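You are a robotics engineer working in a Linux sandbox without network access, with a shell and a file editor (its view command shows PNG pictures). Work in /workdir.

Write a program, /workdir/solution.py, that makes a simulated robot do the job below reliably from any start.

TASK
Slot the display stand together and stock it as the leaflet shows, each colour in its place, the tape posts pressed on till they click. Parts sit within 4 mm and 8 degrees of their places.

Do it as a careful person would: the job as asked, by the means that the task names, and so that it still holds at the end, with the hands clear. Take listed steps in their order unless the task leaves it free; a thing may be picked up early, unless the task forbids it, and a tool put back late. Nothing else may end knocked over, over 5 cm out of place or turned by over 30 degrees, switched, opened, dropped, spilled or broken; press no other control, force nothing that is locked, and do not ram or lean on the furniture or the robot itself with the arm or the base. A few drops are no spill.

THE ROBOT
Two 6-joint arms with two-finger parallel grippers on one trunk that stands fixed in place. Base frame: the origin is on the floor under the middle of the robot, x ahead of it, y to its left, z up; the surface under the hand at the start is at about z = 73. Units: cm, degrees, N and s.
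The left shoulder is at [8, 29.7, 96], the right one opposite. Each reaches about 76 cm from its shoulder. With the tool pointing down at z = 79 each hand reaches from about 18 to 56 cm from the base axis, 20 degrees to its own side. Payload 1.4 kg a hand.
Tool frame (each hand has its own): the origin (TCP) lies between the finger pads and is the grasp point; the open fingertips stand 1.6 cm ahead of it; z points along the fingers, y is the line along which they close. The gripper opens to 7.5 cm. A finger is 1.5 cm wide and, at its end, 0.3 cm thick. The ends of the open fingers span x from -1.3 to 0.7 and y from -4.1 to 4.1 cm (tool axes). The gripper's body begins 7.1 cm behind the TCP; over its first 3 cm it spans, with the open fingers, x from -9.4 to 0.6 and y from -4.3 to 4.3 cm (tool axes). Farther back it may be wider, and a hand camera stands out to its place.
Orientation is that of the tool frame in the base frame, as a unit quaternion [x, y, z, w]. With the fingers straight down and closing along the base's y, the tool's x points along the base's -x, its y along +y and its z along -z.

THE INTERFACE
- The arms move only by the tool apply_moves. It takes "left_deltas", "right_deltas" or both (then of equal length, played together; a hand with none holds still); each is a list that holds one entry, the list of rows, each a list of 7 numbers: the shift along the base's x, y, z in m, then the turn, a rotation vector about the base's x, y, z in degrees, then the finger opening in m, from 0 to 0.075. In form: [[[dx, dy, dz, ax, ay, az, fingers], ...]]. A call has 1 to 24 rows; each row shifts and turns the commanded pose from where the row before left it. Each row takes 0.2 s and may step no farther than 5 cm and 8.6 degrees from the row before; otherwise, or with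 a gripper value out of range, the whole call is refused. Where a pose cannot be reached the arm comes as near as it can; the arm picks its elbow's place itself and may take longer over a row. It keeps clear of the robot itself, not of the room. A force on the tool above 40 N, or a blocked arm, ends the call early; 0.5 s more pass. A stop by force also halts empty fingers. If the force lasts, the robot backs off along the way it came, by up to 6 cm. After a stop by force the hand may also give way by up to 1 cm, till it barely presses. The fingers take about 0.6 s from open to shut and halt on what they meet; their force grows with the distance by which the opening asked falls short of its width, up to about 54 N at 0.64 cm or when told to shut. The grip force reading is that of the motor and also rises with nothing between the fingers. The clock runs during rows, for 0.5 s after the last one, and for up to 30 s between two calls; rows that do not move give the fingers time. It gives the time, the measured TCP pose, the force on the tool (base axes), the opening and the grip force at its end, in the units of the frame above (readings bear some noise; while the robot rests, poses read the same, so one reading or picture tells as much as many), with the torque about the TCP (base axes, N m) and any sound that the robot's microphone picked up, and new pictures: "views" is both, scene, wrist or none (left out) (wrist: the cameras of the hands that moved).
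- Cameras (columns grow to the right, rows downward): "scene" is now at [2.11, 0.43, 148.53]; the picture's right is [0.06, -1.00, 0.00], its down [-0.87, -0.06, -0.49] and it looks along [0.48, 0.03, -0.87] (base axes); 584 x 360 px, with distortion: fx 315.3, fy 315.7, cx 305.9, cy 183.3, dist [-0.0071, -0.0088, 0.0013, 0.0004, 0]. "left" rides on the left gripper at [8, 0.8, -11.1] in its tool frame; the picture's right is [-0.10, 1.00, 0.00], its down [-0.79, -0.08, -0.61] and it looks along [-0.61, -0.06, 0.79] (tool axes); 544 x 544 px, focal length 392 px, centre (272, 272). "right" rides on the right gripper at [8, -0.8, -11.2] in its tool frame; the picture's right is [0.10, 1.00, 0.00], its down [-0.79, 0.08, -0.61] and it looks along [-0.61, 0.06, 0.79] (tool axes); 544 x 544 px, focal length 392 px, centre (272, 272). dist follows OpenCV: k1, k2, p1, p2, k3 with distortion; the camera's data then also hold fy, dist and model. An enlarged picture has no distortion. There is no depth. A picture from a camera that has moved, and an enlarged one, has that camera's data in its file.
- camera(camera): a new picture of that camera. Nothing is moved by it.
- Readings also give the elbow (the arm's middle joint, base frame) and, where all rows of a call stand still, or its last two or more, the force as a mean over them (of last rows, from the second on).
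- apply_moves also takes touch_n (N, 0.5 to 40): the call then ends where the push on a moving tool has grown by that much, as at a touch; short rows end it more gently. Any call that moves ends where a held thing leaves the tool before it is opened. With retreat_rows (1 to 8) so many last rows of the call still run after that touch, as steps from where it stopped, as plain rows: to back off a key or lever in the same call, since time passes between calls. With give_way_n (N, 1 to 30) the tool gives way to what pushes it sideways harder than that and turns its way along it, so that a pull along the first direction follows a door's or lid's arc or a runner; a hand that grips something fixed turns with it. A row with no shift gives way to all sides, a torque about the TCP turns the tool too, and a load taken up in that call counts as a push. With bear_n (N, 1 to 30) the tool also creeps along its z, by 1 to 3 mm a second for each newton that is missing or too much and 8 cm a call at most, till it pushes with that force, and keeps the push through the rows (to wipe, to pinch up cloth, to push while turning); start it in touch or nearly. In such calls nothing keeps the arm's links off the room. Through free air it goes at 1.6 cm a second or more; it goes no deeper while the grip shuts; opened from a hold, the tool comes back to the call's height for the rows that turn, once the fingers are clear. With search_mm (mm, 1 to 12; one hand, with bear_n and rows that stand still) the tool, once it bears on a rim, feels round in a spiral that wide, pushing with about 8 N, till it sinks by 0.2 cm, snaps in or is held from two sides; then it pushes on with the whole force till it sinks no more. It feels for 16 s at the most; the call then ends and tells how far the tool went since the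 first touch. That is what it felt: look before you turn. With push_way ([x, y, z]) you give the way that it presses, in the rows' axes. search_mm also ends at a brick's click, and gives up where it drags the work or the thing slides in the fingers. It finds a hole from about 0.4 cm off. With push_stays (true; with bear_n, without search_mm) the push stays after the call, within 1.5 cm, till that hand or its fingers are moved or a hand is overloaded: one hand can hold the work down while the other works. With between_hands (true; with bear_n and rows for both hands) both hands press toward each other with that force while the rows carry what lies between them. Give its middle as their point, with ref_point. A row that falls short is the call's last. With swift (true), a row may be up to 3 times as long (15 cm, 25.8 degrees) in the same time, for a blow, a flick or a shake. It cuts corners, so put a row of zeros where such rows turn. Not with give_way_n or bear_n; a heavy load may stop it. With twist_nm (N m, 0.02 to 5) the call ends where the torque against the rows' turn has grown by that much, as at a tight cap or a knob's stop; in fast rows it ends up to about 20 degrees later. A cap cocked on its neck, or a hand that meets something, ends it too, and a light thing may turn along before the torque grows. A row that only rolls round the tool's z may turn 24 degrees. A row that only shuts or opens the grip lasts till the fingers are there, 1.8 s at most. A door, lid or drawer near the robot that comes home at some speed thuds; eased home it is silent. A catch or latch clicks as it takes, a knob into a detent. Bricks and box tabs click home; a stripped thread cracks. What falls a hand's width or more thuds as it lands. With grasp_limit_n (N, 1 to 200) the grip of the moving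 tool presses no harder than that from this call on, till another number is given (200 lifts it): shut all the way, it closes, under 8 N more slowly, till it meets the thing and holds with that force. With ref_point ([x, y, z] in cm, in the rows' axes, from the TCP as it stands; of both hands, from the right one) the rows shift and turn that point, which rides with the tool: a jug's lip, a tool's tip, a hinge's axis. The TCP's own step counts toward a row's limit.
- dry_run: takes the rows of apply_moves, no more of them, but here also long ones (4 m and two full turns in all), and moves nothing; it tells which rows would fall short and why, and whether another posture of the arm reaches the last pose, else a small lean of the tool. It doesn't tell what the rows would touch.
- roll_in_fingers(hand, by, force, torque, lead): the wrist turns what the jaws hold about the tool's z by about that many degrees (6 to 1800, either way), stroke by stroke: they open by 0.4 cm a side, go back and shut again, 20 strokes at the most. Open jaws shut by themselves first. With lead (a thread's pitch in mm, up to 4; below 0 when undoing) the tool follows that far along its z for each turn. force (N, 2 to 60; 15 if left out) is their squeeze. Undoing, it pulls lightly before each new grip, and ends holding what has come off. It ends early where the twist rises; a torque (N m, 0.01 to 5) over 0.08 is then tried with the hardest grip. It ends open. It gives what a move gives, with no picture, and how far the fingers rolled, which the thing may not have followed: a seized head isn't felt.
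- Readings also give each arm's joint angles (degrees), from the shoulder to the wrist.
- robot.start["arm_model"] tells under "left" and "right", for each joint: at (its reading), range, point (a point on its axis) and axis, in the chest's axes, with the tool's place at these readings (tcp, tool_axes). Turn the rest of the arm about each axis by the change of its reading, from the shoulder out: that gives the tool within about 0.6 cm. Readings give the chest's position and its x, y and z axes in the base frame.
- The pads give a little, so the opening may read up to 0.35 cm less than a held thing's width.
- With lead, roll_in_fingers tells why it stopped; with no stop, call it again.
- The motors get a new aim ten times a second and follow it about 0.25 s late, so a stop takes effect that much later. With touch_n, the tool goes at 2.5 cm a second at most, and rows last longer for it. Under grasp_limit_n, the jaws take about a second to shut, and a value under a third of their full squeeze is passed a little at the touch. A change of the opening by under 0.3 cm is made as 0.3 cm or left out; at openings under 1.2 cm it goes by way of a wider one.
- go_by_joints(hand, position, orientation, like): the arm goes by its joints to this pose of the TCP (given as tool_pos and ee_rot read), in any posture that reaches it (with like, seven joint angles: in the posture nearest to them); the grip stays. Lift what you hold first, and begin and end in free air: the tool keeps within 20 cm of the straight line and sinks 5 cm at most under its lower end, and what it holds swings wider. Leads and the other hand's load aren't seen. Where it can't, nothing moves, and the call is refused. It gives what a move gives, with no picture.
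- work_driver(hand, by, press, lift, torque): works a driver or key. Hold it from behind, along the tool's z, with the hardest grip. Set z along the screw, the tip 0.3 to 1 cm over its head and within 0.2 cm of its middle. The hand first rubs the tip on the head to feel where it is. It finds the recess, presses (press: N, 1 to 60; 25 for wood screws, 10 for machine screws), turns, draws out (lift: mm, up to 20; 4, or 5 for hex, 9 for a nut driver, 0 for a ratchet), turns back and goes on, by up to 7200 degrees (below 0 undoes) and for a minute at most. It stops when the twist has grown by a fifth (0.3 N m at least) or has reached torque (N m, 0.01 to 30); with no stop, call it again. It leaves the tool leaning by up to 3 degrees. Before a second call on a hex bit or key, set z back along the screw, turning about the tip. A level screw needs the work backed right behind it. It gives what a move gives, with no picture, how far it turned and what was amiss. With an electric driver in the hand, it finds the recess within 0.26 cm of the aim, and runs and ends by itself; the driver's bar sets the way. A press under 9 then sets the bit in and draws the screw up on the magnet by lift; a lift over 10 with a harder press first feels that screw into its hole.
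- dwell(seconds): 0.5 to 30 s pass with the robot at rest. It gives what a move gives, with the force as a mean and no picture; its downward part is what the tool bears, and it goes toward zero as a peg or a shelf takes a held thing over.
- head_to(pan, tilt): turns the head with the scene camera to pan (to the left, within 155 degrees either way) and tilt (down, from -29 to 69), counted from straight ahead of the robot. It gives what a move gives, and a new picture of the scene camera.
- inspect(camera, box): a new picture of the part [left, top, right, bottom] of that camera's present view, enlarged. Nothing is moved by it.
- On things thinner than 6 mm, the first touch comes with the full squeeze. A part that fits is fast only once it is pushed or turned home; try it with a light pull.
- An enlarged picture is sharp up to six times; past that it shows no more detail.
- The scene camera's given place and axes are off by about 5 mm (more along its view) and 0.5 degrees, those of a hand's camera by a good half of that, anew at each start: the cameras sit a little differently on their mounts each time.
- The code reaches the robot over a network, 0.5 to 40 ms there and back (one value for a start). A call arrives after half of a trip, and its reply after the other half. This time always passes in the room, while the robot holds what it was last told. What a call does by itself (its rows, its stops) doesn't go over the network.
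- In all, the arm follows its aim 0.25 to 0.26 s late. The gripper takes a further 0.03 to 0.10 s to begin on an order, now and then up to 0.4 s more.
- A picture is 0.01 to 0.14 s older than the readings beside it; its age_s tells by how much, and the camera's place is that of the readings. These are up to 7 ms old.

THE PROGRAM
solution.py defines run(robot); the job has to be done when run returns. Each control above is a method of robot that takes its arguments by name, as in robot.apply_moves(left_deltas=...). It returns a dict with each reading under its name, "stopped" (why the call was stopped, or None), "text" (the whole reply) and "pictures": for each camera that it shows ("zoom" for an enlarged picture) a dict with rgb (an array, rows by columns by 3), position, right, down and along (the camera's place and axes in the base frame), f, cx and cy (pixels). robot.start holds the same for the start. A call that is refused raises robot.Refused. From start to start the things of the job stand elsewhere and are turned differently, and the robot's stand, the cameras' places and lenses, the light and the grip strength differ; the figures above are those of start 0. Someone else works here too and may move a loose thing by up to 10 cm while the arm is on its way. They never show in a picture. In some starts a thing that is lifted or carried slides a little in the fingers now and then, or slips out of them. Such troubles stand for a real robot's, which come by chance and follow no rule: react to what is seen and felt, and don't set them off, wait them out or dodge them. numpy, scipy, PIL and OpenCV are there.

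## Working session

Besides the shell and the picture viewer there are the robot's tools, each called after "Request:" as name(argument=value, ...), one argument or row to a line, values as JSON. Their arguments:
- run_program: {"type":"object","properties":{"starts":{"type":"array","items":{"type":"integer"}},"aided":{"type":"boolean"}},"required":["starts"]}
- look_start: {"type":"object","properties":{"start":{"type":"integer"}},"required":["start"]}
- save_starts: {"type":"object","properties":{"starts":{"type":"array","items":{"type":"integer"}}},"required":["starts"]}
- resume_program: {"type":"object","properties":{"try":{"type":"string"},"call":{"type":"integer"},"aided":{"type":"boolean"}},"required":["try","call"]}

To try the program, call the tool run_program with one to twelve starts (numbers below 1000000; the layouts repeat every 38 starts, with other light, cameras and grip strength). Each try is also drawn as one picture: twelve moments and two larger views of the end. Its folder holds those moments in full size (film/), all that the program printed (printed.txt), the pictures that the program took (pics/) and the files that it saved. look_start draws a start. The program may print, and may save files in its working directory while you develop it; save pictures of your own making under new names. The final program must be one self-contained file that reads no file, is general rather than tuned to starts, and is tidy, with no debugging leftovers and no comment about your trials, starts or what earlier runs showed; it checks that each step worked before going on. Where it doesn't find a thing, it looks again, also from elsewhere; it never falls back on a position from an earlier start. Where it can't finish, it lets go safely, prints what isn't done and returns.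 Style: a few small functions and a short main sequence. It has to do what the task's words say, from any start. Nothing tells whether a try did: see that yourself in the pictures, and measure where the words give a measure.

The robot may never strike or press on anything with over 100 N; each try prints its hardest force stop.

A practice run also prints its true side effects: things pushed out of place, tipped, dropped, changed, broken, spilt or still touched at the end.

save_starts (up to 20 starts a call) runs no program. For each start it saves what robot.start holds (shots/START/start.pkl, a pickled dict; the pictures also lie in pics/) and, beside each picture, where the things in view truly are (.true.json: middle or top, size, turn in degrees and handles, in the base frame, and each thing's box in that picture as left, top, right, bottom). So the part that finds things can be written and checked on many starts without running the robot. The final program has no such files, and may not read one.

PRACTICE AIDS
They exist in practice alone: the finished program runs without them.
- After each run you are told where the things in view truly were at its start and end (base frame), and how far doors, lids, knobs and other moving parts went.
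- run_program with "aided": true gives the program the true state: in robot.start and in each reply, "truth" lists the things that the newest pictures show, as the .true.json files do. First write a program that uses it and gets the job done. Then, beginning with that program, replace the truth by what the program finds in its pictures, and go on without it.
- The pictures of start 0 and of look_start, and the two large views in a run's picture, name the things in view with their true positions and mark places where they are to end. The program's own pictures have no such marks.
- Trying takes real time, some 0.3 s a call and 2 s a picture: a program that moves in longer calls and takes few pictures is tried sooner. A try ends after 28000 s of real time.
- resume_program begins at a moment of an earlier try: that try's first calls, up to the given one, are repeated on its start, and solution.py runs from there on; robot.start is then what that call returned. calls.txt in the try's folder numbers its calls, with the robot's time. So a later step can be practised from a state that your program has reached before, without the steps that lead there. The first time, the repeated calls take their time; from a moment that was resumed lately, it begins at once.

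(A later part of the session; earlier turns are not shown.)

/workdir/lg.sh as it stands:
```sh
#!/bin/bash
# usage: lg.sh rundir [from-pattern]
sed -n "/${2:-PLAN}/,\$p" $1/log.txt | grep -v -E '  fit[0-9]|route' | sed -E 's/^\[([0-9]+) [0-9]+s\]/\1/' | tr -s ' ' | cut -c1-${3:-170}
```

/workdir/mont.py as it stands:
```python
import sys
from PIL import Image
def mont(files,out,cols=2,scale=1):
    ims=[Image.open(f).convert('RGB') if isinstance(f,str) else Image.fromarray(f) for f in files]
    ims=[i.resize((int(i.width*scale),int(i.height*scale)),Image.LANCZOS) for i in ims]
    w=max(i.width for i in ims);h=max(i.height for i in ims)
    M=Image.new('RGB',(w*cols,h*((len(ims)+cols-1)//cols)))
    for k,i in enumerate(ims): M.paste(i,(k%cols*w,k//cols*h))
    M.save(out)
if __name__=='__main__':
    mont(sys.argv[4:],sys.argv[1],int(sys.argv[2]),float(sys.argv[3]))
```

Request:
run_program(
  starts=[217,227,228,229,230,231,232,233,234,235,236,237],
)

```text
start 217: the program ran to its end; ended at 2470 s after 1513 calls; force stops 0; side effects: none; picture: runs/059_start217/film.png
truly, at the start (base frame, cm): stand base middle [44.6, 8.8, 73.9], turned -89.0 degrees; stepped side middle [53.0, 37.8, 83.5], turned -110.0 degrees; stepped side middle [51.3, 33.1, 83.5], turned -110.0 degrees; header sign middle [49.1, 28.6, 76.4], turned -20.0 degrees; stand shelf middle [46.2, -16.0, 73.5], turned 0.0 degrees; stand shelf middle [45.8, -24.8, 73.5], turned 6.0 degrees; stand shelf middle [46.2, -8.0, 74.0], turned 0.0 degrees; washi tape roll middle [30.4, -16.8, 73.7], turned 179.0 degrees; flower stamp middle [28.2, 12.3, 74.2], turned -168.0 degrees; washi tape roll middle [23.2, -15.1, 73.7], turned -49.0 degrees; flower stamp middle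 [28.5, 27.4, 74.2], turned -51.0 degrees; washi tape roll middle [29.0, -6.9, 73.7], turned 5.0 degrees; flower stamp middle [30.4, 34.0, 74.2], turned -6.0 degrees; glitter jar middle [26.7, 0.2, 74.9], turned -175.0 degrees; glitter jar middle [24.9, 5.6, 74.9], turned -114.0 degrees; glitter jar middle [34.1, 24.5, 74.9], turned 49.0 degrees
truly, at the end (base frame, cm): stand base middle [42.8, 9.9, 73.9], turned -81.0 degrees; stepped side middle [41.9, 19.3, 83.5], turned -81.0 degrees; stepped side middle [44.8, 0.5, 83.5], turned -81.0 degrees; header sign middle [49.1, 28.6, 76.4], turned -20.0 degrees; stand shelf middle [36.9, 9.0, 78.0], turned 99.0 degrees; stand shelf middle [42.2, 9.8, 81.5], turned 99.0 degrees; stand shelf middle [47.3, 10.6, 85.5], turned -81.0 degrees; washi tape roll middle [46.4, 16.1, 86.2], turned 157.0 degrees; flower stamp middle [35.8, 16.9, 80.0], turned -55.0 degrees; washi tape roll middle [47.3, 10.6, 86.2], turned 21.0 degrees; flower stamp middle [28.5, 26.9, 74.2], turned -50.0 degrees; washi tape roll middle [48.2, 5.0, 86.2], turned 28.0 degrees; flower stamp middle [30.4, 34.0, 74.2], turned -6.0 degrees; glitter jar middle [41.1, 16.3, 83.3], turned -46.0 degrees; glitter jar middle [41.9, 12.0, 83.3], turned 155.0 degrees; glitter jar middle [42.6, 7.6, 83.3], turned -179.0 degrees
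Stopped: can't see the black stamp over the stand
Not done: orange stamp, black stamp, teal stamp, header

start 227: the program ran to its end; ended at 1995 s after 1181 calls; force stops 0; side effects: none; picture: runs/059_start227/film.png
truly, at the start (base frame, cm): stand base middle [61.5, 4.5, 73.9], turned -90.0 degrees; stepped side middle [65.5, 31.9, 83.5], turned -93.0 degrees; stepped side middle [65.3, 26.9, 83.5], turned -93.0 degrees; header sign middle [64.5, 21.9, 76.4], turned -3.0 degrees; stand shelf middle [60.5, -22.5, 73.5], turned 7.0 degrees; stand shelf middle [60.1, -30.6, 73.5], turned 0.0 degrees; stand shelf middle [55.3, -14.0, 74.0], turned 2.0 degrees; washi tape roll middle [37.1, -13.7, 73.7], turned -147.0 degrees; flower stamp middle [46.1, 13.6, 74.2], turned -93.0 degrees; washi tape roll middle [39.1, -22.5, 73.7], turned -25.0 degrees; flower stamp middle [50.4, 31.8, 74.2], turned 135.0 degrees; washi tape roll middle [47.3, -1.6, 73.7], turned -70.0 degrees; flower stamp middle [39.6, 7.1, 74.2], turned 12.0 degrees; glitter jar middle [40.1, 14.2, 74.9], turned 12.0 degrees; glitter jar middle [48.2, 21.9, 74.9], turned -47.0 degrees; glitter jar middle [48.1, 6.5, 74.9], turned 172.0 degrees
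truly, at the end (base frame, cm): stand base middle [46.1, 3.0, 73.9], turned -84.0 degrees; stepped side middle [45.7, 12.6, 83.5], turned -84.0 degrees; stepped side middle [47.6, -6.3, 83.5], turned -84.0 degrees; header sign middle [54.5, 3.9, 92.5], turned -84.0 degrees; stand shelf middle [40.1, 2.5, 78.0], turned 96.0 degrees; stand shelf middle [45.4, 3.0, 81.5], turned 96.0 degrees; stand shelf middle [50.7, 3.5, 85.5], turned 96.0 degrees; washi tape roll middle [50.1, 9.0, 86.2], turned 9.0 degrees; flower stamp middle [39.5, 8.1, 79.1], turned -84.0 degrees; washi tape roll middle [50.6, 3.5, 86.2], turned 41.0 degrees; flower stamp middle [40.1, 2.5, 79.1], turned 97.0 degrees; washi tape roll middle [51.2, -2.1, 86.2], turned -65.0 degrees; flower stamp middle [40.7, -3.1, 79.1], turned 96.0 degrees; glitter jar middle [44.8, 9.6, 83.3], turned 48.0 degrees; glitter jar middle [45.2, 5.2, 83.3], turned 65.0 degrees; glitter jar middle [45.7, 0.9, 83.3], turned -92.0 degrees
The stand is assembled and stocked.

start 228: the program ran to its end; ended at 1937 s after 1131 calls; force stops 0; side effects: none; picture: runs/059_start228/film.png
truly, at the start (base frame, cm): stand base middle [51.5, 4.5, 73.9], turned -90.0 degrees; stepped side middle [54.2, 33.3, 83.5], turned -78.0 degrees; stepped side middle [55.2, 28.4, 83.5], turned -78.0 degrees; header sign middle [55.7, 23.4, 76.4], turned 12.0 degrees; stand shelf middle [49.2, -18.9, 73.5], turned 0.0 degrees; stand shelf middle [51.2, -29.0, 73.5], turned 0.0 degrees; stand shelf middle [50.0, -11.7, 74.0], turned 0.0 degrees; washi tape roll middle [29.3, -19.4, 73.7], turned 96.0 degrees; flower stamp middle [36.9, 17.1, 74.2], turned -78.0 degrees; washi tape roll middle [36.2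, 1.3, 73.7], turned -30.0 degrees; flower stamp middle [31.9, 36.0, 74.2], turned -134.0 degrees; washi tape roll middle [29.3, -0.8, 73.7], turned 86.0 degrees; flower stamp middle [29.6, 14.6, 74.2], turned 106.0 degrees; glitter jar middle [30.1, 23.4, 74.9], turned 114.0 degrees; glitter jar middle [33.1, 29.2, 74.9], turned -94.0 degrees; glitter jar middle [31.1, 7.6, 74.9], turned 176.0 degrees
truly, at the end (base frame, cm): stand base middle [36.4, 4.5, 73.9], turned -92.0 degrees; stepped side middle [37.3, 14.0, 83.5], turned -92.0 degrees; stepped side middle [36.7, -5.0, 83.5], turned -92.0 degrees; header sign middle [44.9, 4.3, 92.5], turned -92.0 degrees; stand shelf middle [30.4, 4.7, 78.0], turned 88.0 degrees; stand shelf middle [35.8, 4.5, 81.5], turned 88.0 degrees; stand shelf middle [41.0, 4.4, 85.5], turned 88.0 degrees; washi tape roll middle [41.1, 10.1, 86.2], turned 78.0 degrees; flower stamp middle [30.6, 10.4, 79.1], turned -2.0 degrees; washi tape roll middle [41.0, 4.4, 86.2], turned -17.0 degrees; flower stamp middle [30.4, 4.7, 79.1], turned -91.0 degrees; washi tape roll middle [40.9, -1.2, 86.2], turned 133.0 degrees; flower stamp middle [30.3, -0.8, 79.1], turned 179.0 degrees; glitter jar middle [36.0, 11.1, 83.3], turned 84.0 degrees; glitter jar middle [35.8, 6.8, 83.3], turned 174.0 degrees; glitter jar middle [35.7, 2.3, 83.3], turned -46.0 degrees
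The stand is assembled and stocked.

start 229: the program ran to its end; ended at 1930 s after 1152 calls; force stops 0; side effects: none; picture: runs/059_start229/film.png
truly, at the start (base frame, cm): stand base middle [55.6, -5.3, 73.9], turned -90.0 degrees; stepped side middle [65.2, 22.9, 83.5], turned -85.0 degrees; stepped side middle [65.6, 17.9, 83.5], turned -85.0 degrees; header sign middle [65.5, 12.9, 76.4], turned 5.0 degrees; stand shelf middle [54.6, -32.3, 73.5], turned 0.0 degrees; stand shelf middle [50.4, -41.0, 73.5], turned 4.0 degrees; stand shelf middle [55.9, -22.3, 74.0], turned 0.0 degrees; washi tape roll middle [38.2, -21.7, 73.7], turned -176.0 degrees; flower stamp middle [40.2, 5.0, 74.2], turned -65.0 degrees; washi tape roll middle [41.0, -15.5, 73.7], turned -91.0 degrees; flower stamp middle [48.6, 10.8, 74.2], turned 95.0 degrees; washi tape roll middle [32.9, -43.4, 73.7], turned -168.0 degrees; flower stamp middle [40.7, 10.3, 74.2], turned -77.0 degrees; glitter jar middle [46.2, 16.2, 74.9], turned 23.0 degrees; glitter jar middle [40.9, -8.2, 74.9], turned 82.0 degrees; glitter jar middle [35.5, 13.1, 74.9], turned -120.0 degrees
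truly, at the end (base frame, cm): stand base middle [42.0, -4.8, 73.9], turned -91.0 degrees; stepped side middle [42.7, 4.7, 83.5], turned -91.0 degrees; stepped side middle [42.4, -14.3, 83.5], turned -91.0 degrees; header sign middle [50.4, -4.9, 92.5], turned -91.0 degrees; stand shelf middle [36.0, -4.7, 78.0], turned 89.0 degrees; stand shelf middle [41.3, -4.8, 81.5], turned 89.0 degrees; stand shelf middle [46.6, -4.9, 85.5], turned 89.0 degrees; washi tape roll middle [46.6, 0.6, 86.2], turned -177.0 degrees; flower stamp middle [36.1, 1.0, 79.1], turned 88.0 degrees; washi tape roll middle [46.5, -4.9, 86.2], turned -106.0 degrees; flower stamp middle [35.9, -4.6, 79.1], turned 90.0 degrees; washi tape roll middle [46.5, -10.5, 86.2], turned -153.0 degrees; flower stamp middle [35.9, -10.2, 79.1], turned -2.0 degrees; glitter jar middle [41.4, 1.8, 83.3], turned 67.0 degrees; glitter jar middle [41.3, -2.5, 83.3], turned -175.0 degrees; glitter jar middle [41.3, -7.0, 83.3], turned -152.0 degrees
The stand is assembled and stocked.

start 230: the program ran to its end; ended at 1917 s after 1106 calls; force stops 0; side effects: none; picture: runs/059_start230/film.png
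truly, at the start (base frame, cm): stand base middle [56.0, -4.9, 73.9], turned -92.0 degrees; stepped side middle [58.6, 25.0, 83.5], turned -94.0 degrees; stepped side middle [58.2, 20.0, 83.5], turned -94.0 degrees; header sign middle [57.3, 15.0, 76.4], turned -4.0 degrees; stand shelf middle [56.2, -31.0, 73.5], turned 0.0 degrees; stand shelf middle [56.0, -39.9, 73.5], turned 6.0 degrees; stand shelf middle [56.1, -23.3, 74.0], turned -1.0 degrees; washi tape roll middle [36.1, -40.2, 73.7], turned -138.0 degrees; flower stamp middle [41.9, -6.4, 74.2], turned -140.0 degrees; washi tape roll middle [33.3, -32.7, 73.7], turned 147.0 degrees; flower stamp middle [41.9, 28.7, 74.2], turned -83.0 degrees; washi tape roll middle [33.7, -15.9, 73.7], turned 138.0 degrees; flower stamp middle [35.5, -7.5, 74.2], turned 176.0 degrees; glitter jar middle [41.4, 12.1, 74.9], turned 27.0 degrees; glitter jar middle [34.8, 19.4, 74.9], turned 18.0 degrees; glitter jar middle [41.7, 22.3, 74.9], turned -140.0 degrees
truly, at the end (base frame, cm): stand base middle [47.0, -5.4, 73.9], turned -85.0 degrees; stepped side middle [46.8, 4.1, 83.5], turned -85.0 degrees; stepped side middle [48.3, -14.9, 83.5], turned -86.0 degrees; header sign middle [55.4, -4.8, 92.5], turned -85.0 degrees; stand shelf middle [41.0, -5.9, 78.0], turned 95.0 degrees; stand shelf middle [46.3, -5.5, 81.5], turned 95.0 degrees; stand shelf middle [51.5, -5.1, 85.5], turned 95.0 degrees; washi tape roll middle [51.1, 0.4, 86.2], turned -15.0 degrees; flower stamp middle [40.5, -0.3, 79.1], turned -176.0 degrees; washi tape roll middle [51.5, -5.1, 86.2], turned 92.0 degrees; flower stamp middle [41.0, -5.9, 79.1], turned 6.0 degrees; washi tape roll middle [52.0, -10.7, 86.2], turned 37.0 degrees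; flower stamp middle [41.5, -11.4, 79.1], turned 96.0 degrees; glitter jar middle [45.7, 1.2, 83.3], turned 107.0 degrees; glitter jar middle [46.1, -3.3, 83.3], turned -7.0 degrees; glitter jar middle [46.5, -7.6, 83.3], turned -137.0 degrees
The stand is assembled and stocked.

start 231: the program ran to its end; ended at 673 s after 378 calls; force stops 0; side effects: fs shelf0 is still touched; picture: runs/059_start231/film.png
truly, at the start (base frame, cm): stand base middle [51.5, 9.5, 73.9], turned -90.0 degrees; stepped side middle [61.0, 37.7, 83.5], turned -73.0 degrees; stepped side middle [62.5, 33.0, 83.5], turned -73.0 degrees; header sign middle [63.4, 28.0, 76.4], turned 17.0 degrees; stand shelf middle [50.3, -15.7, 73.5], turned 1.0 degrees; stand shelf middle [51.2, -24.0, 73.5], turned 0.0 degrees; stand shelf middle [48.5, -7.1, 74.0], turned -1.0 degrees; washi tape roll middle [32.9, 10.9, 73.7], turned -102.0 degrees; flower stamp middle [44.2, 25.0, 74.2], turned -15.0 degrees; washi tape roll middle [29.1, -29.1, 73.7], turned -43.0 degrees; flower stamp middle [35.7, 28.9, 74.2], turned 163.0 degrees; washi tape roll middle [27.9, -1.4, 73.7], turned -119.0 degrees; flower stamp middle [46.5, 32.5, 74.2], turned -148.0 degrees; glitter jar middle [36.6, 23.4, 74.9], turned 114.0 degrees; glitter jar middle [47.7, 38.5, 74.9], turned 96.0 degrees; glitter jar middle [31.3, 23.3, 74.9], turned 73.0 degrees
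truly, at the end (base frame, cm): stand base middle [36.9, 9.6, 73.9], turned -91.0 degrees; stepped side middle [37.6, 19.1, 83.5], turned -91.0 degrees; stepped side middle [37.4, 0.1, 83.5], turned -91.0 degrees; header sign middle [63.4, 28.0, 76.4], turned 17.0 degrees; stand shelf middle [15.8, -54.0, 97.1], turned -70.0 degrees; stand shelf middle [51.2, -24.0, 73.5], turned 0.0 degrees; stand shelf middle [48.5, -7.1, 74.0], turned -1.0 degrees; washi tape roll middle [33.2, 42.2, 73.7], turned 152.0 degrees; flower stamp middle [39.9, 33.2, 74.2], turned 1.0 degrees; washi tape roll middle [29.1, -29.1, 73.7], turned -43.0 degrees; flower stamp middle [35.7, 28.9, 74.2], turned 163.0 degrees; washi tape roll middle [28.8, -22.1, 73.7], turned -73.0 degrees; flower stamp middle [46.5, 32.5, 74.2], turned -148.0 degrees; glitter jar middle [34.9, 35.2, 74.9], turned 129.0 degrees; glitter jar middle [47.7, 38.5, 74.9], turned 96.0 degrees; glitter jar middle [38.4, 39.1, 74.9], turned -63.0 degrees
Stopped: no free way
Not done: white shelf, pink shelf, yellow shelf, left post, middle post, right post, teal roll, pink roll, purple roll, red jar, gold jar, green jar, blue jar, orange stamp, black stamp, teal stamp, header

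start 232: the program ran to its end; ended at 1799 s after 1073 calls; force stops 0; side effects: none; picture: runs/059_start232/film.png
truly, at the start (base frame, cm): stand base middle [51.5, 9.5, 73.9], turned -90.0 degrees; stepped side middle [51.8, 38.5, 83.5], turned -90.0 degrees; stepped side middle [51.8, 33.5, 83.5], turned -90.0 degrees; header sign middle [51.2, 28.5, 76.4], turned 0.0 degrees; stand shelf middle [51.2, -16.0, 73.5], turned 0.0 degrees; stand shelf middle [51.2, -24.0, 73.5], turned 0.0 degrees; stand shelf middle [50.2, -8.0, 74.0], turned 7.0 degrees; washi tape roll middle [30.6, -14.5, 73.7], turned 4.0 degrees; flower stamp middle [29.2, 12.3, 74.2], turned -76.0 degrees; washi tape roll middle [29.5, -27.3, 73.7], turned -79.0 degrees; flower stamp middle [34.6, 29.8, 74.2], turned 52.0 degrees; washi tape roll middle [35.1, 10.5, 73.7], turned 5.0 degrees; flower stamp middle [37.8, 38.4, 74.2], turned -114.0 degrees; glitter jar middle [37.3, 17.5, 74.9], turned 153.0 degrees; glitter jar middle [31.4, 40.4, 74.9], turned -53.0 degrees; glitter jar middle [31.3, 4.8, 74.9], turned -104.0 degrees
truly, at the end (base frame, cm): stand base middle [45.7, 11.3, 73.9], turned -83.0 degrees; stepped side middle [45.2, 20.9, 83.5], turned -83.0 degrees; stepped side middle [47.4, 2.0, 83.5], turned -83.0 degrees; header sign middle [54.1, 12.4, 92.5], turned -83.0 degrees; stand shelf middle [39.7, 10.6, 78.0], turned 97.0 degrees; stand shelf middle [45.1, 11.3, 81.5], turned 97.0 degrees; stand shelf middle [50.3, 11.9, 85.5], turned -83.0 degrees; washi tape roll middle [49.6, 17.5, 86.2], turned 70.0 degrees; flower stamp middle [39.1, 16.3, 79.1], turned 6.0 degrees; washi tape roll middle [50.3, 11.9, 86.2], turned 0.0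 degrees; flower stamp middle [39.8, 10.7, 79.1], turned 8.0 degrees; washi tape roll middle [50.9, 6.3, 86.2], turned -46.0 degrees; flower stamp middle [40.4, 5.1, 79.1], turned -173.0 degrees; glitter jar middle [44.3, 17.9, 83.3], turned 175.0 degrees; glitter jar middle [44.8, 13.5, 83.3], turned -152.0 degrees; glitter jar middle [45.4, 9.1, 83.3], turned -173.0 degrees
The stand is assembled and stocked.

start 233: the program ran to its end; ended at 1986 s after 1212 calls; force stops 0; side effects: none; picture: runs/059_start233/film.png
truly, at the start (base frame, cm): stand base middle [61.5, -10.5, 73.9], turned -90.0 degrees; stepped side middle [62.1, 20.8, 83.5], turned -91.0 degrees; stepped side middle [62.0, 15.8, 83.5], turned -91.0 degrees; header sign middle [61.4, 10.8, 76.4], turned -1.0 degrees; stand shelf middle [61.2, -36.0, 73.5], turned 0.0 degrees; stand shelf middle [60.0, -45.9, 73.5], turned 2.0 degrees; stand shelf middle [60.7, -29.0, 74.0], turned -2.0 degrees; washi tape roll middle [43.8, -26.9, 73.7], turned -97.0 degrees; flower stamp middle [46.3, -19.1, 74.2], turned -161.0 degrees; washi tape roll middle [46.3, -11.4, 73.7], turned 13.0 degrees; flower stamp middle [47.1, -0.6, 74.2], turned -86.0 degrees; washi tape roll middle [38.6, -18.9, 73.7], turned 122.0 degrees; flower stamp middle [49.2, 5.1, 74.2], turned -90.0 degrees; glitter jar middle [39.7, 5.1, 74.9], turned -90.0 degrees; glitter jar middle [38.7, 15.9, 74.9], turned -24.0 degrees; glitter jar middle [40.5, -7.1, 74.9], turned 5.0 degrees
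truly, at the end (base frame, cm): stand base middle [45.1, -8.4, 73.9], turned -86.0 degrees; stepped side middle [44.9, 1.1, 83.5], turned -86.0 degrees; stepped side middle [46.4, -17.8, 83.5], turned -86.0 degrees; header sign middle [53.6, -7.8, 92.5], turned -86.0 degrees; stand shelf middle [39.1, -8.9, 78.0], turned 94.0 degrees; stand shelf middle [44.4, -8.5, 81.5], turned 95.0 degrees; stand shelf middle [49.7, -8.1, 85.5], turned 94.0 degrees; washi tape roll middle [49.2, -2.5, 86.2], turned -2.0 degrees; flower stamp middle [38.7, -3.3, 79.1], turned -86.0 degrees; washi tape roll middle [49.6, -8.1, 86.2], turned 153.0 degrees; flower stamp middle [39.1, -8.9, 79.1], turned -177.0 degrees; washi tape roll middle [50.1, -13.7, 86.2], turned -114.0 degrees; flower stamp middle [39.5, -14.5, 79.1], turned -85.0 degrees; glitter jar middle [43.9, -1.8, 83.3], turned -69.0 degrees; glitter jar middle [44.2, -6.3, 83.3], turned -49.0 degrees; glitter jar middle [44.6, -10.7, 83.3], turned 159.0 degrees
The stand is assembled and stocked.

start 234: the program ran to its end; ended at 1980 s after 1150 calls; force stops 0; side effects: none; picture: runs/059_start234/film.png
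truly, at the start (base frame, cm): stand base middle [56.5, 9.5, 73.9], turned -90.0 degrees; stepped side middle [56.5, 37.9, 83.5], turned -87.0 degrees; stepped side middle [56.8, 32.9, 83.5], turned -87.0 degrees; header sign middle [56.5, 27.9, 76.4], turned 3.0 degrees; stand shelf middle [56.2, -16.0, 73.5], turned 0.0 degrees; stand shelf middle [53.2, -23.1, 73.5], turned 2.0 degrees; stand shelf middle [56.2, -8.0, 74.0], turned 0.0 degrees; washi tape roll middle [33.9, -13.1, 73.7], turned -92.0 degrees; flower stamp middle [41.7, 15.5, 74.2], turned -30.0 degrees; washi tape roll middle [36.0, 3.6, 73.7], turned 172.0 degrees; flower stamp middle [37.2, 38.0, 74.2], turned -41.0 degrees; washi tape roll middle [34.3, -3.1, 73.7], turned -25.0 degrees; flower stamp middle [35.4, 20.0, 74.2], turned -177.0 degrees; glitter jar middle [42.2, 6.8, 74.9], turned -136.0 degrees; glitter jar middle [37.4, 31.4, 74.9], turned 160.0 degrees; glitter jar middle [34.9, 10.9, 74.9], turned -149.0 degrees
truly, at the end (base frame, cm): stand base middle [42.0, 9.4, 73.9], turned -89.0 degrees; stepped side middle [42.4, 18.9, 83.5], turned -89.0 degrees; stepped side middle [42.8, -0.1, 83.5], turned -89.0 degrees; header sign middle [50.6, 9.6, 92.5], turned -89.0 degrees; stand shelf middle [36.0, 9.3, 78.0], turned 91.0 degrees; stand shelf middle [41.4, 9.4, 81.5], turned 91.0 degrees; stand shelf middle [46.6, 9.5, 85.5], turned 91.0 degrees; washi tape roll middle [46.5, 15.2, 86.2], turned -121.0 degrees; flower stamp middle [35.9, 15.0, 79.1], turned 1.0 degrees; washi tape roll middle [46.6, 9.6, 86.2], turned -171.0 degrees; flower stamp middle [36.0, 9.3, 79.1], turned 3.0 degrees; washi tape roll middle [46.8, 4.0, 86.2], turned -83.0 degrees; flower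 stamp middle [36.2, 3.8, 79.1], turned -89.0 degrees; glitter jar middle [41.3, 16.1, 83.3], turned 1.0 degrees; glitter jar middle [41.3, 11.7, 83.3], turned -122.0 degrees; glitter jar middle [41.5, 7.3, 83.3], turned -11.0 degrees
The stand is assembled and stocked.

start 235: the program ran to its end; ended at 1968 s after 1166 calls; force stops 0; side effects: none; picture: runs/059_start235/film.png
truly, at the start (base frame, cm): stand base middle [61.5, -5.5, 73.9], turned -90.0 degrees; stepped side middle [61.6, 23.4, 83.5], turned -92.0 degrees; stepped side middle [61.5, 18.4, 83.5], turned -92.0 degrees; header sign middle [60.8, 13.4, 76.4], turned -2.0 degrees; stand shelf middle [60.1, -30.9, 73.5], turned 2.0 degrees; stand shelf middle [61.2, -39.0, 73.5], turned 0.0 degrees; stand shelf middle [60.8, -22.3, 74.0], turned 4.0 degrees; washi tape roll middle [38.8, -12.5, 73.7], turned -113.0 degrees; flower stamp middle [40.6, -6.0, 74.2], turned -87.0 degrees; washi tape roll middle [42.8, -36.9, 73.7], turned -58.0 degrees; flower stamp middle [45.3, 23.0, 74.2], turned 1.0 degrees; washi tape roll middle [41.1, -44.8, 73.7], turned 1.0 degrees; flower stamp middle [45.8, 10.0, 74.2], turned -92.0 degrees; glitter jar middle [40.3, -26.4, 74.9], turned 146.0 degrees; glitter jar middle [39.4, 22.6, 74.9], turned 60.0 degrees; glitter jar middle [39.7, 9.0, 74.9], turned 85.0 degrees
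truly, at the end (base frame, cm): stand base middle [47.2, -4.2, 73.9], turned -85.0 degrees; stepped side middle [47.0, 5.3, 83.5], turned -85.0 degrees; stepped side middle [48.5, -13.6, 83.5], turned -85.0 degrees; header sign middle [55.6, -3.5, 92.5], turned -85.0 degrees; stand shelf middle [41.2, -4.7, 78.0], turned 95.0 degrees; stand shelf middle [46.5, -4.3, 81.5], turned 95.0 degrees; stand shelf middle [51.8, -3.8, 85.5], turned 95.0 degrees; washi tape roll middle [51.4, 1.7, 86.2], turned 57.0 degrees; flower stamp middle [40.8, 0.9, 79.1], turned -85.0 degrees; washi tape roll middle [51.8, -3.8, 86.2], turned 82.0 degrees; flower stamp middle [41.3, -4.7, 79.1], turned 6.0 degrees; washi tape roll middle [52.2, -9.4, 86.2], turned 97.0 degrees; flower stamp middle [41.7, -10.2, 79.1], turned 4.0 degrees; glitter jar middle [46.0, 2.3, 83.3], turned 91.0 degrees; glitter jar middle [46.4, -2.1, 83.3], turned 35.0 degrees; glitter jar middle [46.8, -6.5, 83.3], turned 29.0 degrees
The stand is assembled and stocked.

start 236: the program ran to its end; ended at 1913 s after 1130 calls; force stops 0; side effects: none; picture: runs/059_start236/film.png
truly, at the start (base frame, cm): stand base middle [46.3, 10.9, 73.9], turned -89.0 degrees; stepped side middle [54.6, 38.2, 83.5], turned -89.0 degrees; stepped side middle [54.6, 33.2, 83.5], turned -89.0 degrees; header sign middle [54.2, 28.2, 76.4], turned 1.0 degrees; stand shelf middle [44.8, -17.6, 73.5], turned -5.0 degrees; stand shelf middle [43.9, -27.3, 73.5], turned -8.0 degrees; stand shelf middle [45.2, -5.9, 74.0], turned 3.0 degrees; washi tape roll middle [28.5, -14.9, 73.7], turned -100.0 degrees; flower stamp middle [28.7, 36.7, 74.2], turned -94.0 degrees; washi tape roll middle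 [26.3, -22.8, 73.7], turned 8.0 degrees; flower stamp middle [25.9, 19.8, 74.2], turned 10.0 degrees; washi tape roll middle [28.4, -6.6, 73.7], turned -13.0 degrees; flower stamp middle [22.3, 14.5, 74.2], turned -16.0 degrees; glitter jar middle [36.8, 31.8, 74.9], turned 83.0 degrees; glitter jar middle [27.6, 4.5, 74.9], turned 10.0 degrees; glitter jar middle [31.0, 31.2, 74.9], turned 157.0 degrees
truly, at the end (base frame, cm): stand base middle [40.6, 10.6, 73.9], turned -92.0 degrees; stepped side middle [41.5, 20.1, 83.5], turned -92.0 degrees; stepped side middle [40.9, 1.1, 83.5], turned -92.0 degrees; header sign middle [49.1, 10.4, 92.5], turned -92.0 degrees; stand shelf middle [34.6, 10.7, 78.0], turned 88.0 degrees; stand shelf middle [39.9, 10.6, 81.5], turned 88.0 degrees; stand shelf middle [45.2, 10.5, 85.5], turned -92.0 degrees; washi tape roll middle [45.3, 16.1, 86.2], turned -132.0 degrees; flower stamp middle [34.7, 16.3, 79.1], turned 178.0 degrees; washi tape roll middle [45.1, 10.5, 86.2], turned 21.0 degrees; flower stamp middle [34.6, 10.7, 79.1], turned -93.0 degrees; washi tape roll middle [45.0, 5.0, 86.2], turned -15.0 degrees; flower stamp middle [34.4, 5.1, 79.1], turned 179.0 degrees; glitter jar middle [40.1, 17.3, 83.3], turned 157.0 degrees; glitter jar middle [40.0, 12.9, 83.3], turned 174.0 degrees; glitter jar middle [39.9, 8.4, 83.3], turned 94.0 degrees
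The stand is assembled and stocked.

start 237: the program ran to its end; ended at 1887 s after 1150 calls; force stops 0; side effects: none; picture: runs/059_start237/film.png
truly, at the start (base frame, cm): stand base middle [56.0, 1.9, 73.9], turned -91.0 degrees; stepped side middle [64.0, 29.8, 83.5], turned -86.0 degrees; stepped side middle [64.3, 24.8, 83.5], turned -86.0 degrees; header sign middle [64.1, 19.8, 76.4], turned 4.0 degrees; stand shelf middle [56.2, -26.0, 73.5], turned 0.0 degrees; stand shelf middle [56.1, -34.6, 73.5], turned -3.0 degrees; stand shelf middle [56.2, -18.0, 74.0], turned 0.0 degrees; washi tape roll middle [33.3, -21.8, 73.7], turned -175.0 degrees; flower stamp middle [40.9, 7.9, 74.2], turned -38.0 degrees; washi tape roll middle [32.5, -14.3, 73.7], turned -64.0 degrees; flower stamp middle [44.5, 31.2, 74.2], turned -129.0 degrees; washi tape roll middle [35.9, -35.3, 73.7], turned 180.0 degrees; flower stamp middle [39.7, 15.5, 74.2], turned -179.0 degrees; glitter jar middle [40.0, -14.2, 74.9], turned 86.0 degrees; glitter jar middle [35.6, 5.6, 74.9], turned -5.0 degrees; glitter jar middle [39.2, 21.0, 74.9], turned -26.0 degrees
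truly, at the end (base frame, cm): stand base middle [41.3, 3.1, 73.9], turned -89.0 degrees; stepped side middle [41.7, 12.6, 83.5], turned -89.0 degrees; stepped side middle [42.1, -6.4, 83.5], turned -89.0 degrees; header sign middle [49.8, 3.2, 92.5], turned -89.0 degrees; stand shelf middle [35.3, 3.0, 78.0], turned 91.0 degrees; stand shelf middle [40.6, 3.1, 81.5], turned 91.0 degrees; stand shelf middle [45.9, 3.2, 85.5], turned 91.0 degrees; washi tape roll middle [45.8, 8.8, 86.2], turned -114.0 degrees; flower stamp middle [35.3, 8.6, 79.1], turned 0.0 degrees; washi tape roll middle [45.9, 3.2, 86.2], turned -78.0 degrees; flower stamp middle [35.3, 3.0, 79.1], turned -177.0 degrees; washi tape roll middle [46.0, -2.4, 86.2], turned -165.0 degrees; flower stamp middle [35.4, -2.6, 79.1], turned 0.0 degrees; glitter jar middle [40.5, 9.6, 83.3], turned 177.0 degrees; glitter jar middle [40.6, 5.3, 83.3], turned -169.0 degrees; glitter jar middle [40.7, 0.9, 83.3], turned 95.0 degrees
The stand is assembled and stocked.
```

```bash
cd /workdir; python3 st.py 059; bash lg.sh runs/059_start217 "mount orange stamp" 200 | head -70;  bash lg.sh runs/059_start231 "mount white shelf" 200 | head -40
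```

```text
start217 1512 calls 1911s: aside2 draw@83 risi lesi whsh pish yesh lepo mipo 
   449 STOP stopped in row 5 (right hand): the arm was blocked
   ripo tero piro puro reja goja grja blja orst blst@870:8/10 
   1047 ! mount can't see the black stamp over the stand
   blst@1054:6/14 
   1195 ! mount can't see the black stamp over the stand
   blst 
   1214 ! mount the black stamp isn't where it was
   blst@1218:4/17 
   1343 ! mount can't see the black stamp over the stand
   blst@1352:4/16 
   1488 ! mount can't see the black stamp over the stand
   1503 look 16s LOST orange stamp UNSEATED orange stamp stock 0.11
  
start227 1181 calls 1349s: 
   60 ! set_aside the left post isn't where it was
   71 look 12s left post [-1.1 7.4 0. ] stock 0.00
   aside8 draw@220 risi lesi whsh@372:1/5 pish yesh lepo 
   586 STOP stopped in row 5 (right hand): the arm was blocked
   mipo 
   630 STOP stopped in row 5 (right hand): the arm was blocked
   ripo tero piro puro reja goja grja blja orst blst test he@1133:2/0
start228 1131 calls 1340s: aside5 draw@158 
   182 ! draw_base out of reach
   196 look 9s base [ 0.2 -0.9 -1.6] purple roll [ 2.2 -2.1 0. ] stock 0.00
   risi lesi whsh pish yesh lepo mipo ripo tero piro puro reja goja grja blja orst blst test he@1083:2/0
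start229 1152 calls 1324s: aside6 draw@184 risi lesi whsh pish yesh lepo mipo ripo tero@626:1/5 piro puro reja goja grja blja orst blst test he@1106:2/0
start230 1106 calls 1277s: 
   86 look 11s blue jar [-8.3 -4.5 0. ] orange stamp [ 0.1 -0.3 0.3] stock 0.00
   aside6 draw@177 risi lesi whsh pish yesh lepo mipo ripo tero piro puro reja goja grja blja orst blst test he@1049:3/0
start231 378 calls 510s: aside5 draw@151 risi@174:1/4 lesi whsh 
   293 ! mount no free way
   whsh 
   305 ! mount no free way
   whsh 
   332 STOP stopped in row 7 (right hand): the held thing left the tool
   332 ! mount stopped in row 7 (right hand): the held thing left the tool
   345 look 13s white shelf found [ 47.31 -18.1 73. ] stock 0.00
   whsh 
   357 ! mount no free way
   whsh 
   370 ! mount no free way
  
start232 1073 calls 1210s: aside5 draw@159 risi lesi whsh pish yesh lepo mipo ripo tero piro puro reja goja grja blja orst blst test he@1019:3/0
start233 1212 calls 1353s: aside11 draw@291 risi lesi whsh pish yesh lepo mipo ripo tero piro puro reja goja grja blja orst blst test he@1166:2/0
start234 1150 calls 1289s: aside9 draw@251 risi lesi whsh pish yesh lepo 
   565 STOP stopped in row 5 (right hand): the arm was blocked
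   568 STOP stopped in row 5 (right hand): the arm was blocked
   mipo ripo tero piro puro reja goja grja blja orst blst test he@1100:2/0
start235 1166 calls 1328s: aside9 draw@250 risi lesi whsh pish yesh lepo mipo ripo tero piro puro reja goja grja blja orst blst test he@1120:2/0
start236 1130 calls 1296s: aside4 draw@137 risi lesi whsh pish yesh 
   403 ! mount the hand is held up
   yesh 
   430 ! mount the hand is held up
   yesh lepo mipo ripo tero piro puro reja goja grja blja orst blst test he@1085:2/0
start237 1150 calls 1301s: aside6 draw@183 risi lesi whsh pish yesh lepo mipo ripo tero piro puro reja goja grja blja orst blst test he@1097:3/0
820 > mount orange stamp
820 > pick orange stamp
826 < reach 2 [-0.08 0.06 0.05 -0.05 0.07 0. ]
827 < reach 1 [ 0.19 -0.05 -0.02 -0.09 -0.03 0.08]
829 < pick left worth 0.44 lean 15 width 2.89
829 > fit_in left
837 < gauge 2 #143 m0.95 [[0.39, -0.06, 2.48]] rot [-0.5 -1.3 -0.9] slid [-0.1 0.3 -1. ] white shelf[0. 0.2 0.3]
840 < aim 2 [[0.28, -0.18, 1.03]]
842 < gauge 2 #144 m0.93 [[0.03, -0.18, 1.0]] rot [ 0.4 0.5 -0.2] slid [-0.1 0.3 -0.8] white shelf[0. 0.2 0.3]
851 < aim 9 [[0.27, -0.08, 1.08]]
854 < gauge 2 #145 m0.96 [[-0.05, 0.04, 0.48]] rot [ 0.6 1. -0.3] slid [-0. 0.3 -0.8] white shelf[-0. 0.2 0.4]
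855 < bear_down 1 F=0.0 [[-0.11, 0.05, 0.2]]
857 < gauge 2 #146 m0.96 [[-0.04, 0.06, 0.19]] rot [1.2 1. 0.3] slid [-0.1 0.3 -1.1] white shelf[-0. 0.2 0.4]
858 < bear_down 1 F=0.0 [[-0.01, -0.01, 0.05]]
860 < gauge 2 #147 m0.96 [[-0.07, 0.03, 0.1]] rot [-0. 4. -0.] slid [-0.2 0.3 2.1] white shelf[0. 0.2 0.3]
866 < confirm 1 orange stamp #148 m0.93 [ 0.05 -0.1 0.2 0.28 -0.49 -0.02] 
870 look 5s stock 0.11
870 > mount black stamp
870 > pick black stamp
874 < reach 1 [ 0.02 -0.07 0.02 -0.57 0.1 0.08]
875 < reach 1 [ 0.1 -0.06 0.02 -0.11 -0.3 -0.11]
877 < pick left worth 0.11 lean 10 width 2.92
877 > fit_in left
884 < gauge 2 #152 m0.94 [[0.04, -0.19, 2.97]] rot [-2. -1. -0.9] slid [ 0.1 -0.2 -0.6] white shelf[ 0. -0. 0.1]
887 < aim 2 [[0.31, -0.23, 1.09]]
889 < gauge 2 #153 m0.95 [[0.02, -0.19, 0.98]] rot [ 0.4 -0.2 -0.8] slid [ 0.1 -0.2 -0.9] white shelf[0. 0.1 0.2]
898 < aim 9 [[0.22, -0.19, 1.11]]
903 < gauge 2 #154 m0.95 [[-0.03, -0.34, 1.17]] rot [-0.2 1.5 0.3] slid [ 0.1 -0.2 -0.9] white shelf[-0. -0. 0.1]
904 < bear_down 1 F=0.0 [[0.0, -0.42, 1.27]]
906 < gauge 2 #155 m0.94 [[-0.03, -0.43, 1.15]] rot [-0.8 1.7 -0.3] slid [ 0.1 -0.2 -0.8] white shelf[-0. -0.1 0.1]
908 < bear_down 2 F=1.4 [[-0.13, -0.43, 1.04]]
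910 < gauge 2 #156 m0.95 [[-0.12, -0.42, 1.08]] rot [-1.2 1.7 -0.6] slid [ 0.1 -0.2 -0.8] white shelf[-0. -0. 0.1]
912 < bear_down 2 F=2.0 [[-0.18, -0.28, 1.08]]
914 < gauge 2 #157 m0.95 [[-0.17, -0.34, 1.06]] rot [-1.1 1.9 -1. ] slid [ 0.1 -0.2 -0.8] white shelf[0. 0. 0.1]
916 < bear_down 2 F=2.6 [[-0.21, -0.18, 1.02]]
918 < gauge 2 #158 m0.96 [[-0.24, -0.21, 1.05]] rot [-0.8 2.1 -1.4] slid [ 0.1 -0.2 -0.8] white shelf[-0. -0.1 0.2]
921 < aim 2 [[0.06, -0.22, 1.11]]
923 < gauge 2 #159 m0.95 [[0.05, -0.19, 1.01]] rot [ 0. 0.2 -0.4] slid [ 0.1 -0.2 -0.9] white shelf[-0. -0. 0.2]
931 < aim 8 [[0.15, -0.18, 1.07]]
936 < gauge 2 #160 m0.96 [[-0.26, -0.32, 1.02]] rot [-0.3 2. -0. ] slid [ 0.1 -0.2 -0.8] white shelf[-0. 0. 0.1]
937 < bear_down 1 F=0.0 [[-0.22, -0.36, 1.07]]
939 < gauge 2 #161 m0.94 [[-0.26, -0.37, 1.01]] rot [-0.6 2. -0.3] slid [ 0.1 -0.2 -0.8] white shelf[-0. -0. 0.1]
942 < aim 2 [[0.04, -0.17, 1.07]]
944 < gauge 2 #162 m0.95 [[0.03, -0.19, 0.99]] rot [ 0.5 0.3 -0.4] slid [ 0.1 -0.2 -0.8] white shelf[ 0. -0. 0.2]
949 < aim 5 [[0.15, -0.13, 1.08]]
954 < gauge 2 #163 m0.95 [[-0.25, -0.34, 0.98]] rot [-0.3 1.8 -0. ] slid [ 0.1 -0.2 -0.8] white shelf[ 0. -0. 0.1]
955 < bear_down 1 F=0.0 [[-0.22, -0.4, 1.04]]
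957 < gauge 2 #164 m0.94 [[-0.25, -0.39, 0.98]] rot [-0.3 1.9 0.1] slid [ 0.1 -0.2 -0.8] white shelf[-0. -0.1 0.2]
960 < aim 2 [[0.32, -0.2, 1.14]]
962 < gauge 2 #165 m0.95 [[0.34, -0.21, 1.07]] rot [ 0.2 -0.6 -0. ] slid [ 0.1 -0.2 -0.8] white shelf[0. 0. 0.2]
967 < aim 5 [[0.19, -0.13, 1.09]]
972 < gauge 2 #166 m0.95 [[-0.28, -0.37, 0.98]] rot [-0.8 2.1 -0.1] slid [ 0.1 -0.2 -0.8] white shelf[ 0. -0. 0.1]
975 < aim 2 [[0.24, -0.07, 1.21]]
977 < gauge 2 #167 m0.95 [[0.2, -0.06, 1.11]] rot [ 0.4 0.5 -0.4] slid [ 0.1 -0.2 -0.8] white shelf[-0. -0. 0.2]
982 < aim 5 [[0.37, -0.01, 1.17]]
987 < gauge 2 #168 m0.95 [[-0.32, -0.31, 0.99]] rot [-0.6 2.3 0. ] slid [ 0.1 -0.2 -0.8] white shelf[-0. 0. 0.1]
988 < bear_down 1 F=0.0 [[-0.32, -0.4, 1.06]]
990 < gauge 2 #169 m0.95 [[-0.34, -0.37, 0.99]] rot [-0.8 2.4 0. ] slid [ 0.1 -0.2 -0.8] white shelf[-0. 0. 0.2]
993 < aim 2 [[-0.01, -0.21, 0.97]]
995 < gauge 2 #170 m0.95 [[-0.03, -0.17, 0.88]] rot [ 0.2 -0. -0.1] slid [ 0.1 -0.2 -0.9] white shelf[0. 0. 0.2]
1001 < aim 6 [[0.04, -0.21, 0.95]]
1006 < gauge 2 #171 m0.95 [[-0.23, -0.29, 0.89]] rot [-0.2 1.2 -0.1] slid [ 0.1 -0.2 -0.8] white shelf[-0. 0. 0.2]
1007 < bear_down 1 F=0.0 [[-0.19, -0.36, 0.93]]
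1009 < gauge 2 #172 m0.95 [[-0.22, -0.34, 0.88]] rot [-0.3 1.2 -0.1] slid [ 0.1 -0.2 -0.8] white shelf[-0. 0. 0.1]
1011 < bear_down 2 F=1.4 [[-0.22, -0.41, 0.85]]
1013 < gauge 2 #173 m0.95 [[-0.23, -0.41, 0.86]] rot [-0.6 1.3 -0.7] slid [ 0.1 -0.2 -0.8] white shelf[0. 0. 0.1]
1016 < aim 2 [[0.15, -0.11, 1.1]]
1018 < gauge 2 #174 m0.94 [[0.16, -0.1, 1.02]] rot [-0.2 0.1 0.1] slid [ 0.1 -0.2 -0.9] white shelf[0. 0.1 0. ]
1034 < aim 16 [[0.1, 0.04, 1.16]]
1039 < gauge 2 #175 m0.95 [[0.04, -0.2, 1.11]] rot [0.1 0.8 0.3] slid [ 0.1 -0.4 -1.3] white shelf[ 0. 0.2 -0.6]
278 > mount white shelf
278 > pick white shelf
284 < reach 2 [-0.07 0.02 -0.07 -0. 0.14 -0.08]
285 < reach 1 [-0.06 0.04 -0.03 -0.09 0.09 0.16]
287 < pick right worth 1.13 lean 10 width 4.91
287 > fit_in right
293 ! fit_in Trouble no free way
293 ! mount Trouble no free way
293 > back_off
300 look 11s stock 0.00
300 > mount white shelf
300 > fit_in right
305 ! fit_in Trouble no free way
305 ! mount Trouble no free way
305 > back_off
314 look 11s stock 0.00
314 > mount white shelf
320 < reach 1 [ 0.06 0.06 -0.12 -0.24 -0. -0.12]
325 > pick white shelf
328 < reach 1 [-0.06 0.04 0.01 0.05 -0.04 0.15]
329 < reach 1 [-0. 0.04 0.03 -0.04 -0.1 0.15]
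331 < pick right worth 1.13 lean 10 width 4.91
331 > fit_in right
332 STOP apply_moves stopped in row 7 (right hand): the held thing left the tool; the commanded pose is now the measured one
332 ! fit_in Trouble stopped in row 7 (right hand): the held thing left the tool; the commanded pose is now the measured one
332 ! mount Trouble stopped in row 7 (right hand): the held thing left the tool; the commanded pose is now the measured one
332 > back_off
345 look 13s white shelf found [ 47.31 -18.1 73. ] stock 0.00
345 > mount white shelf
345 > pick white shelf
350 < reach 1 [-0.1 0. -0.14 -0.26 0.37 0.2 ]
351 < reach 1 [ 0.07 0.1 0.16 0.08 -0.22 -0.02]
353 < pick right worth 0.31 lean 10 width 4.95
353 > fit_in right
357 ! fit_in Trouble no free way
357 ! mount Trouble no free way
357 > back_off
365 look 21s stock 0.00
365 > mount white shelf
365 > fit_in right
```

```bash
cd /workdir && sed -n '/\[287 /,/\[300 /p' runs/059_start231/log.txt | grep -v "  fit[0-9]" | cut -c1-200; sed -n '/\[365 /,$p' runs/059_start231/log.txt | grep -v "  fit[0-9]" | cut -c1-200;  python3 mont.py o.png 2 0.6 runs/059_start217/fit/154.jpg runs/059_start217/fit/160.jpg runs/059_start217/fit/175.jpg runs/059_start217/fit/177.jpg
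```

```text
[287 344s] < pick right worth 1.13 lean 10 width 4.91
[287 344s] > fit_in right
[287 348s]   route right [[48.0, -18.0, 81.0], [46.0, -22.0, 80.0], [36.0, -13.0, 91.0], [30.0, 9.0, 86.0], [30.0, 9.0, 82.0]] 4.0s
[293 355s]   route left [] 0.2s
[293 356s]   route left [] 0.2s
[293 356s]   route left [] 0.3s
[293 356s] ! fit_in Trouble no free way
[293 356s] ! mount Trouble no free way
[293 356s] > back_off
[293 358s]   route right [[25.0, -2.0, 92.0], [36.0, -27.0, 94.0], [15.0, -54.0, 98.0]] 2.4s
[365 475s] look 21s stock 0.00
[365 475s] > mount white shelf
[365 475s] > fit_in right
[366 477s]   route right [[39.0, -36.0, 97.0], [37.0, 1.0, 98.0], [30.0, 9.0, 84.0], [30.0, 9.0, 82.0]] 0.9s
[370 485s]   route left [] 1.6s
[370 486s]   route left [] 0.9s
[370 487s]   route left [] 0.7s
[370 487s] ! fit_in Trouble no free way
[370 487s] ! mount Trouble no free way
[370 487s] > back_off
[370 495s]   route right [[28.0, 6.0, 95.0], [39.0, -8.0, 99.0], [38.0, -33.0, 96.0], [15.0, -54.0, 98.0]] 7.5s
[378 510s] look 22s stock 0.00
```

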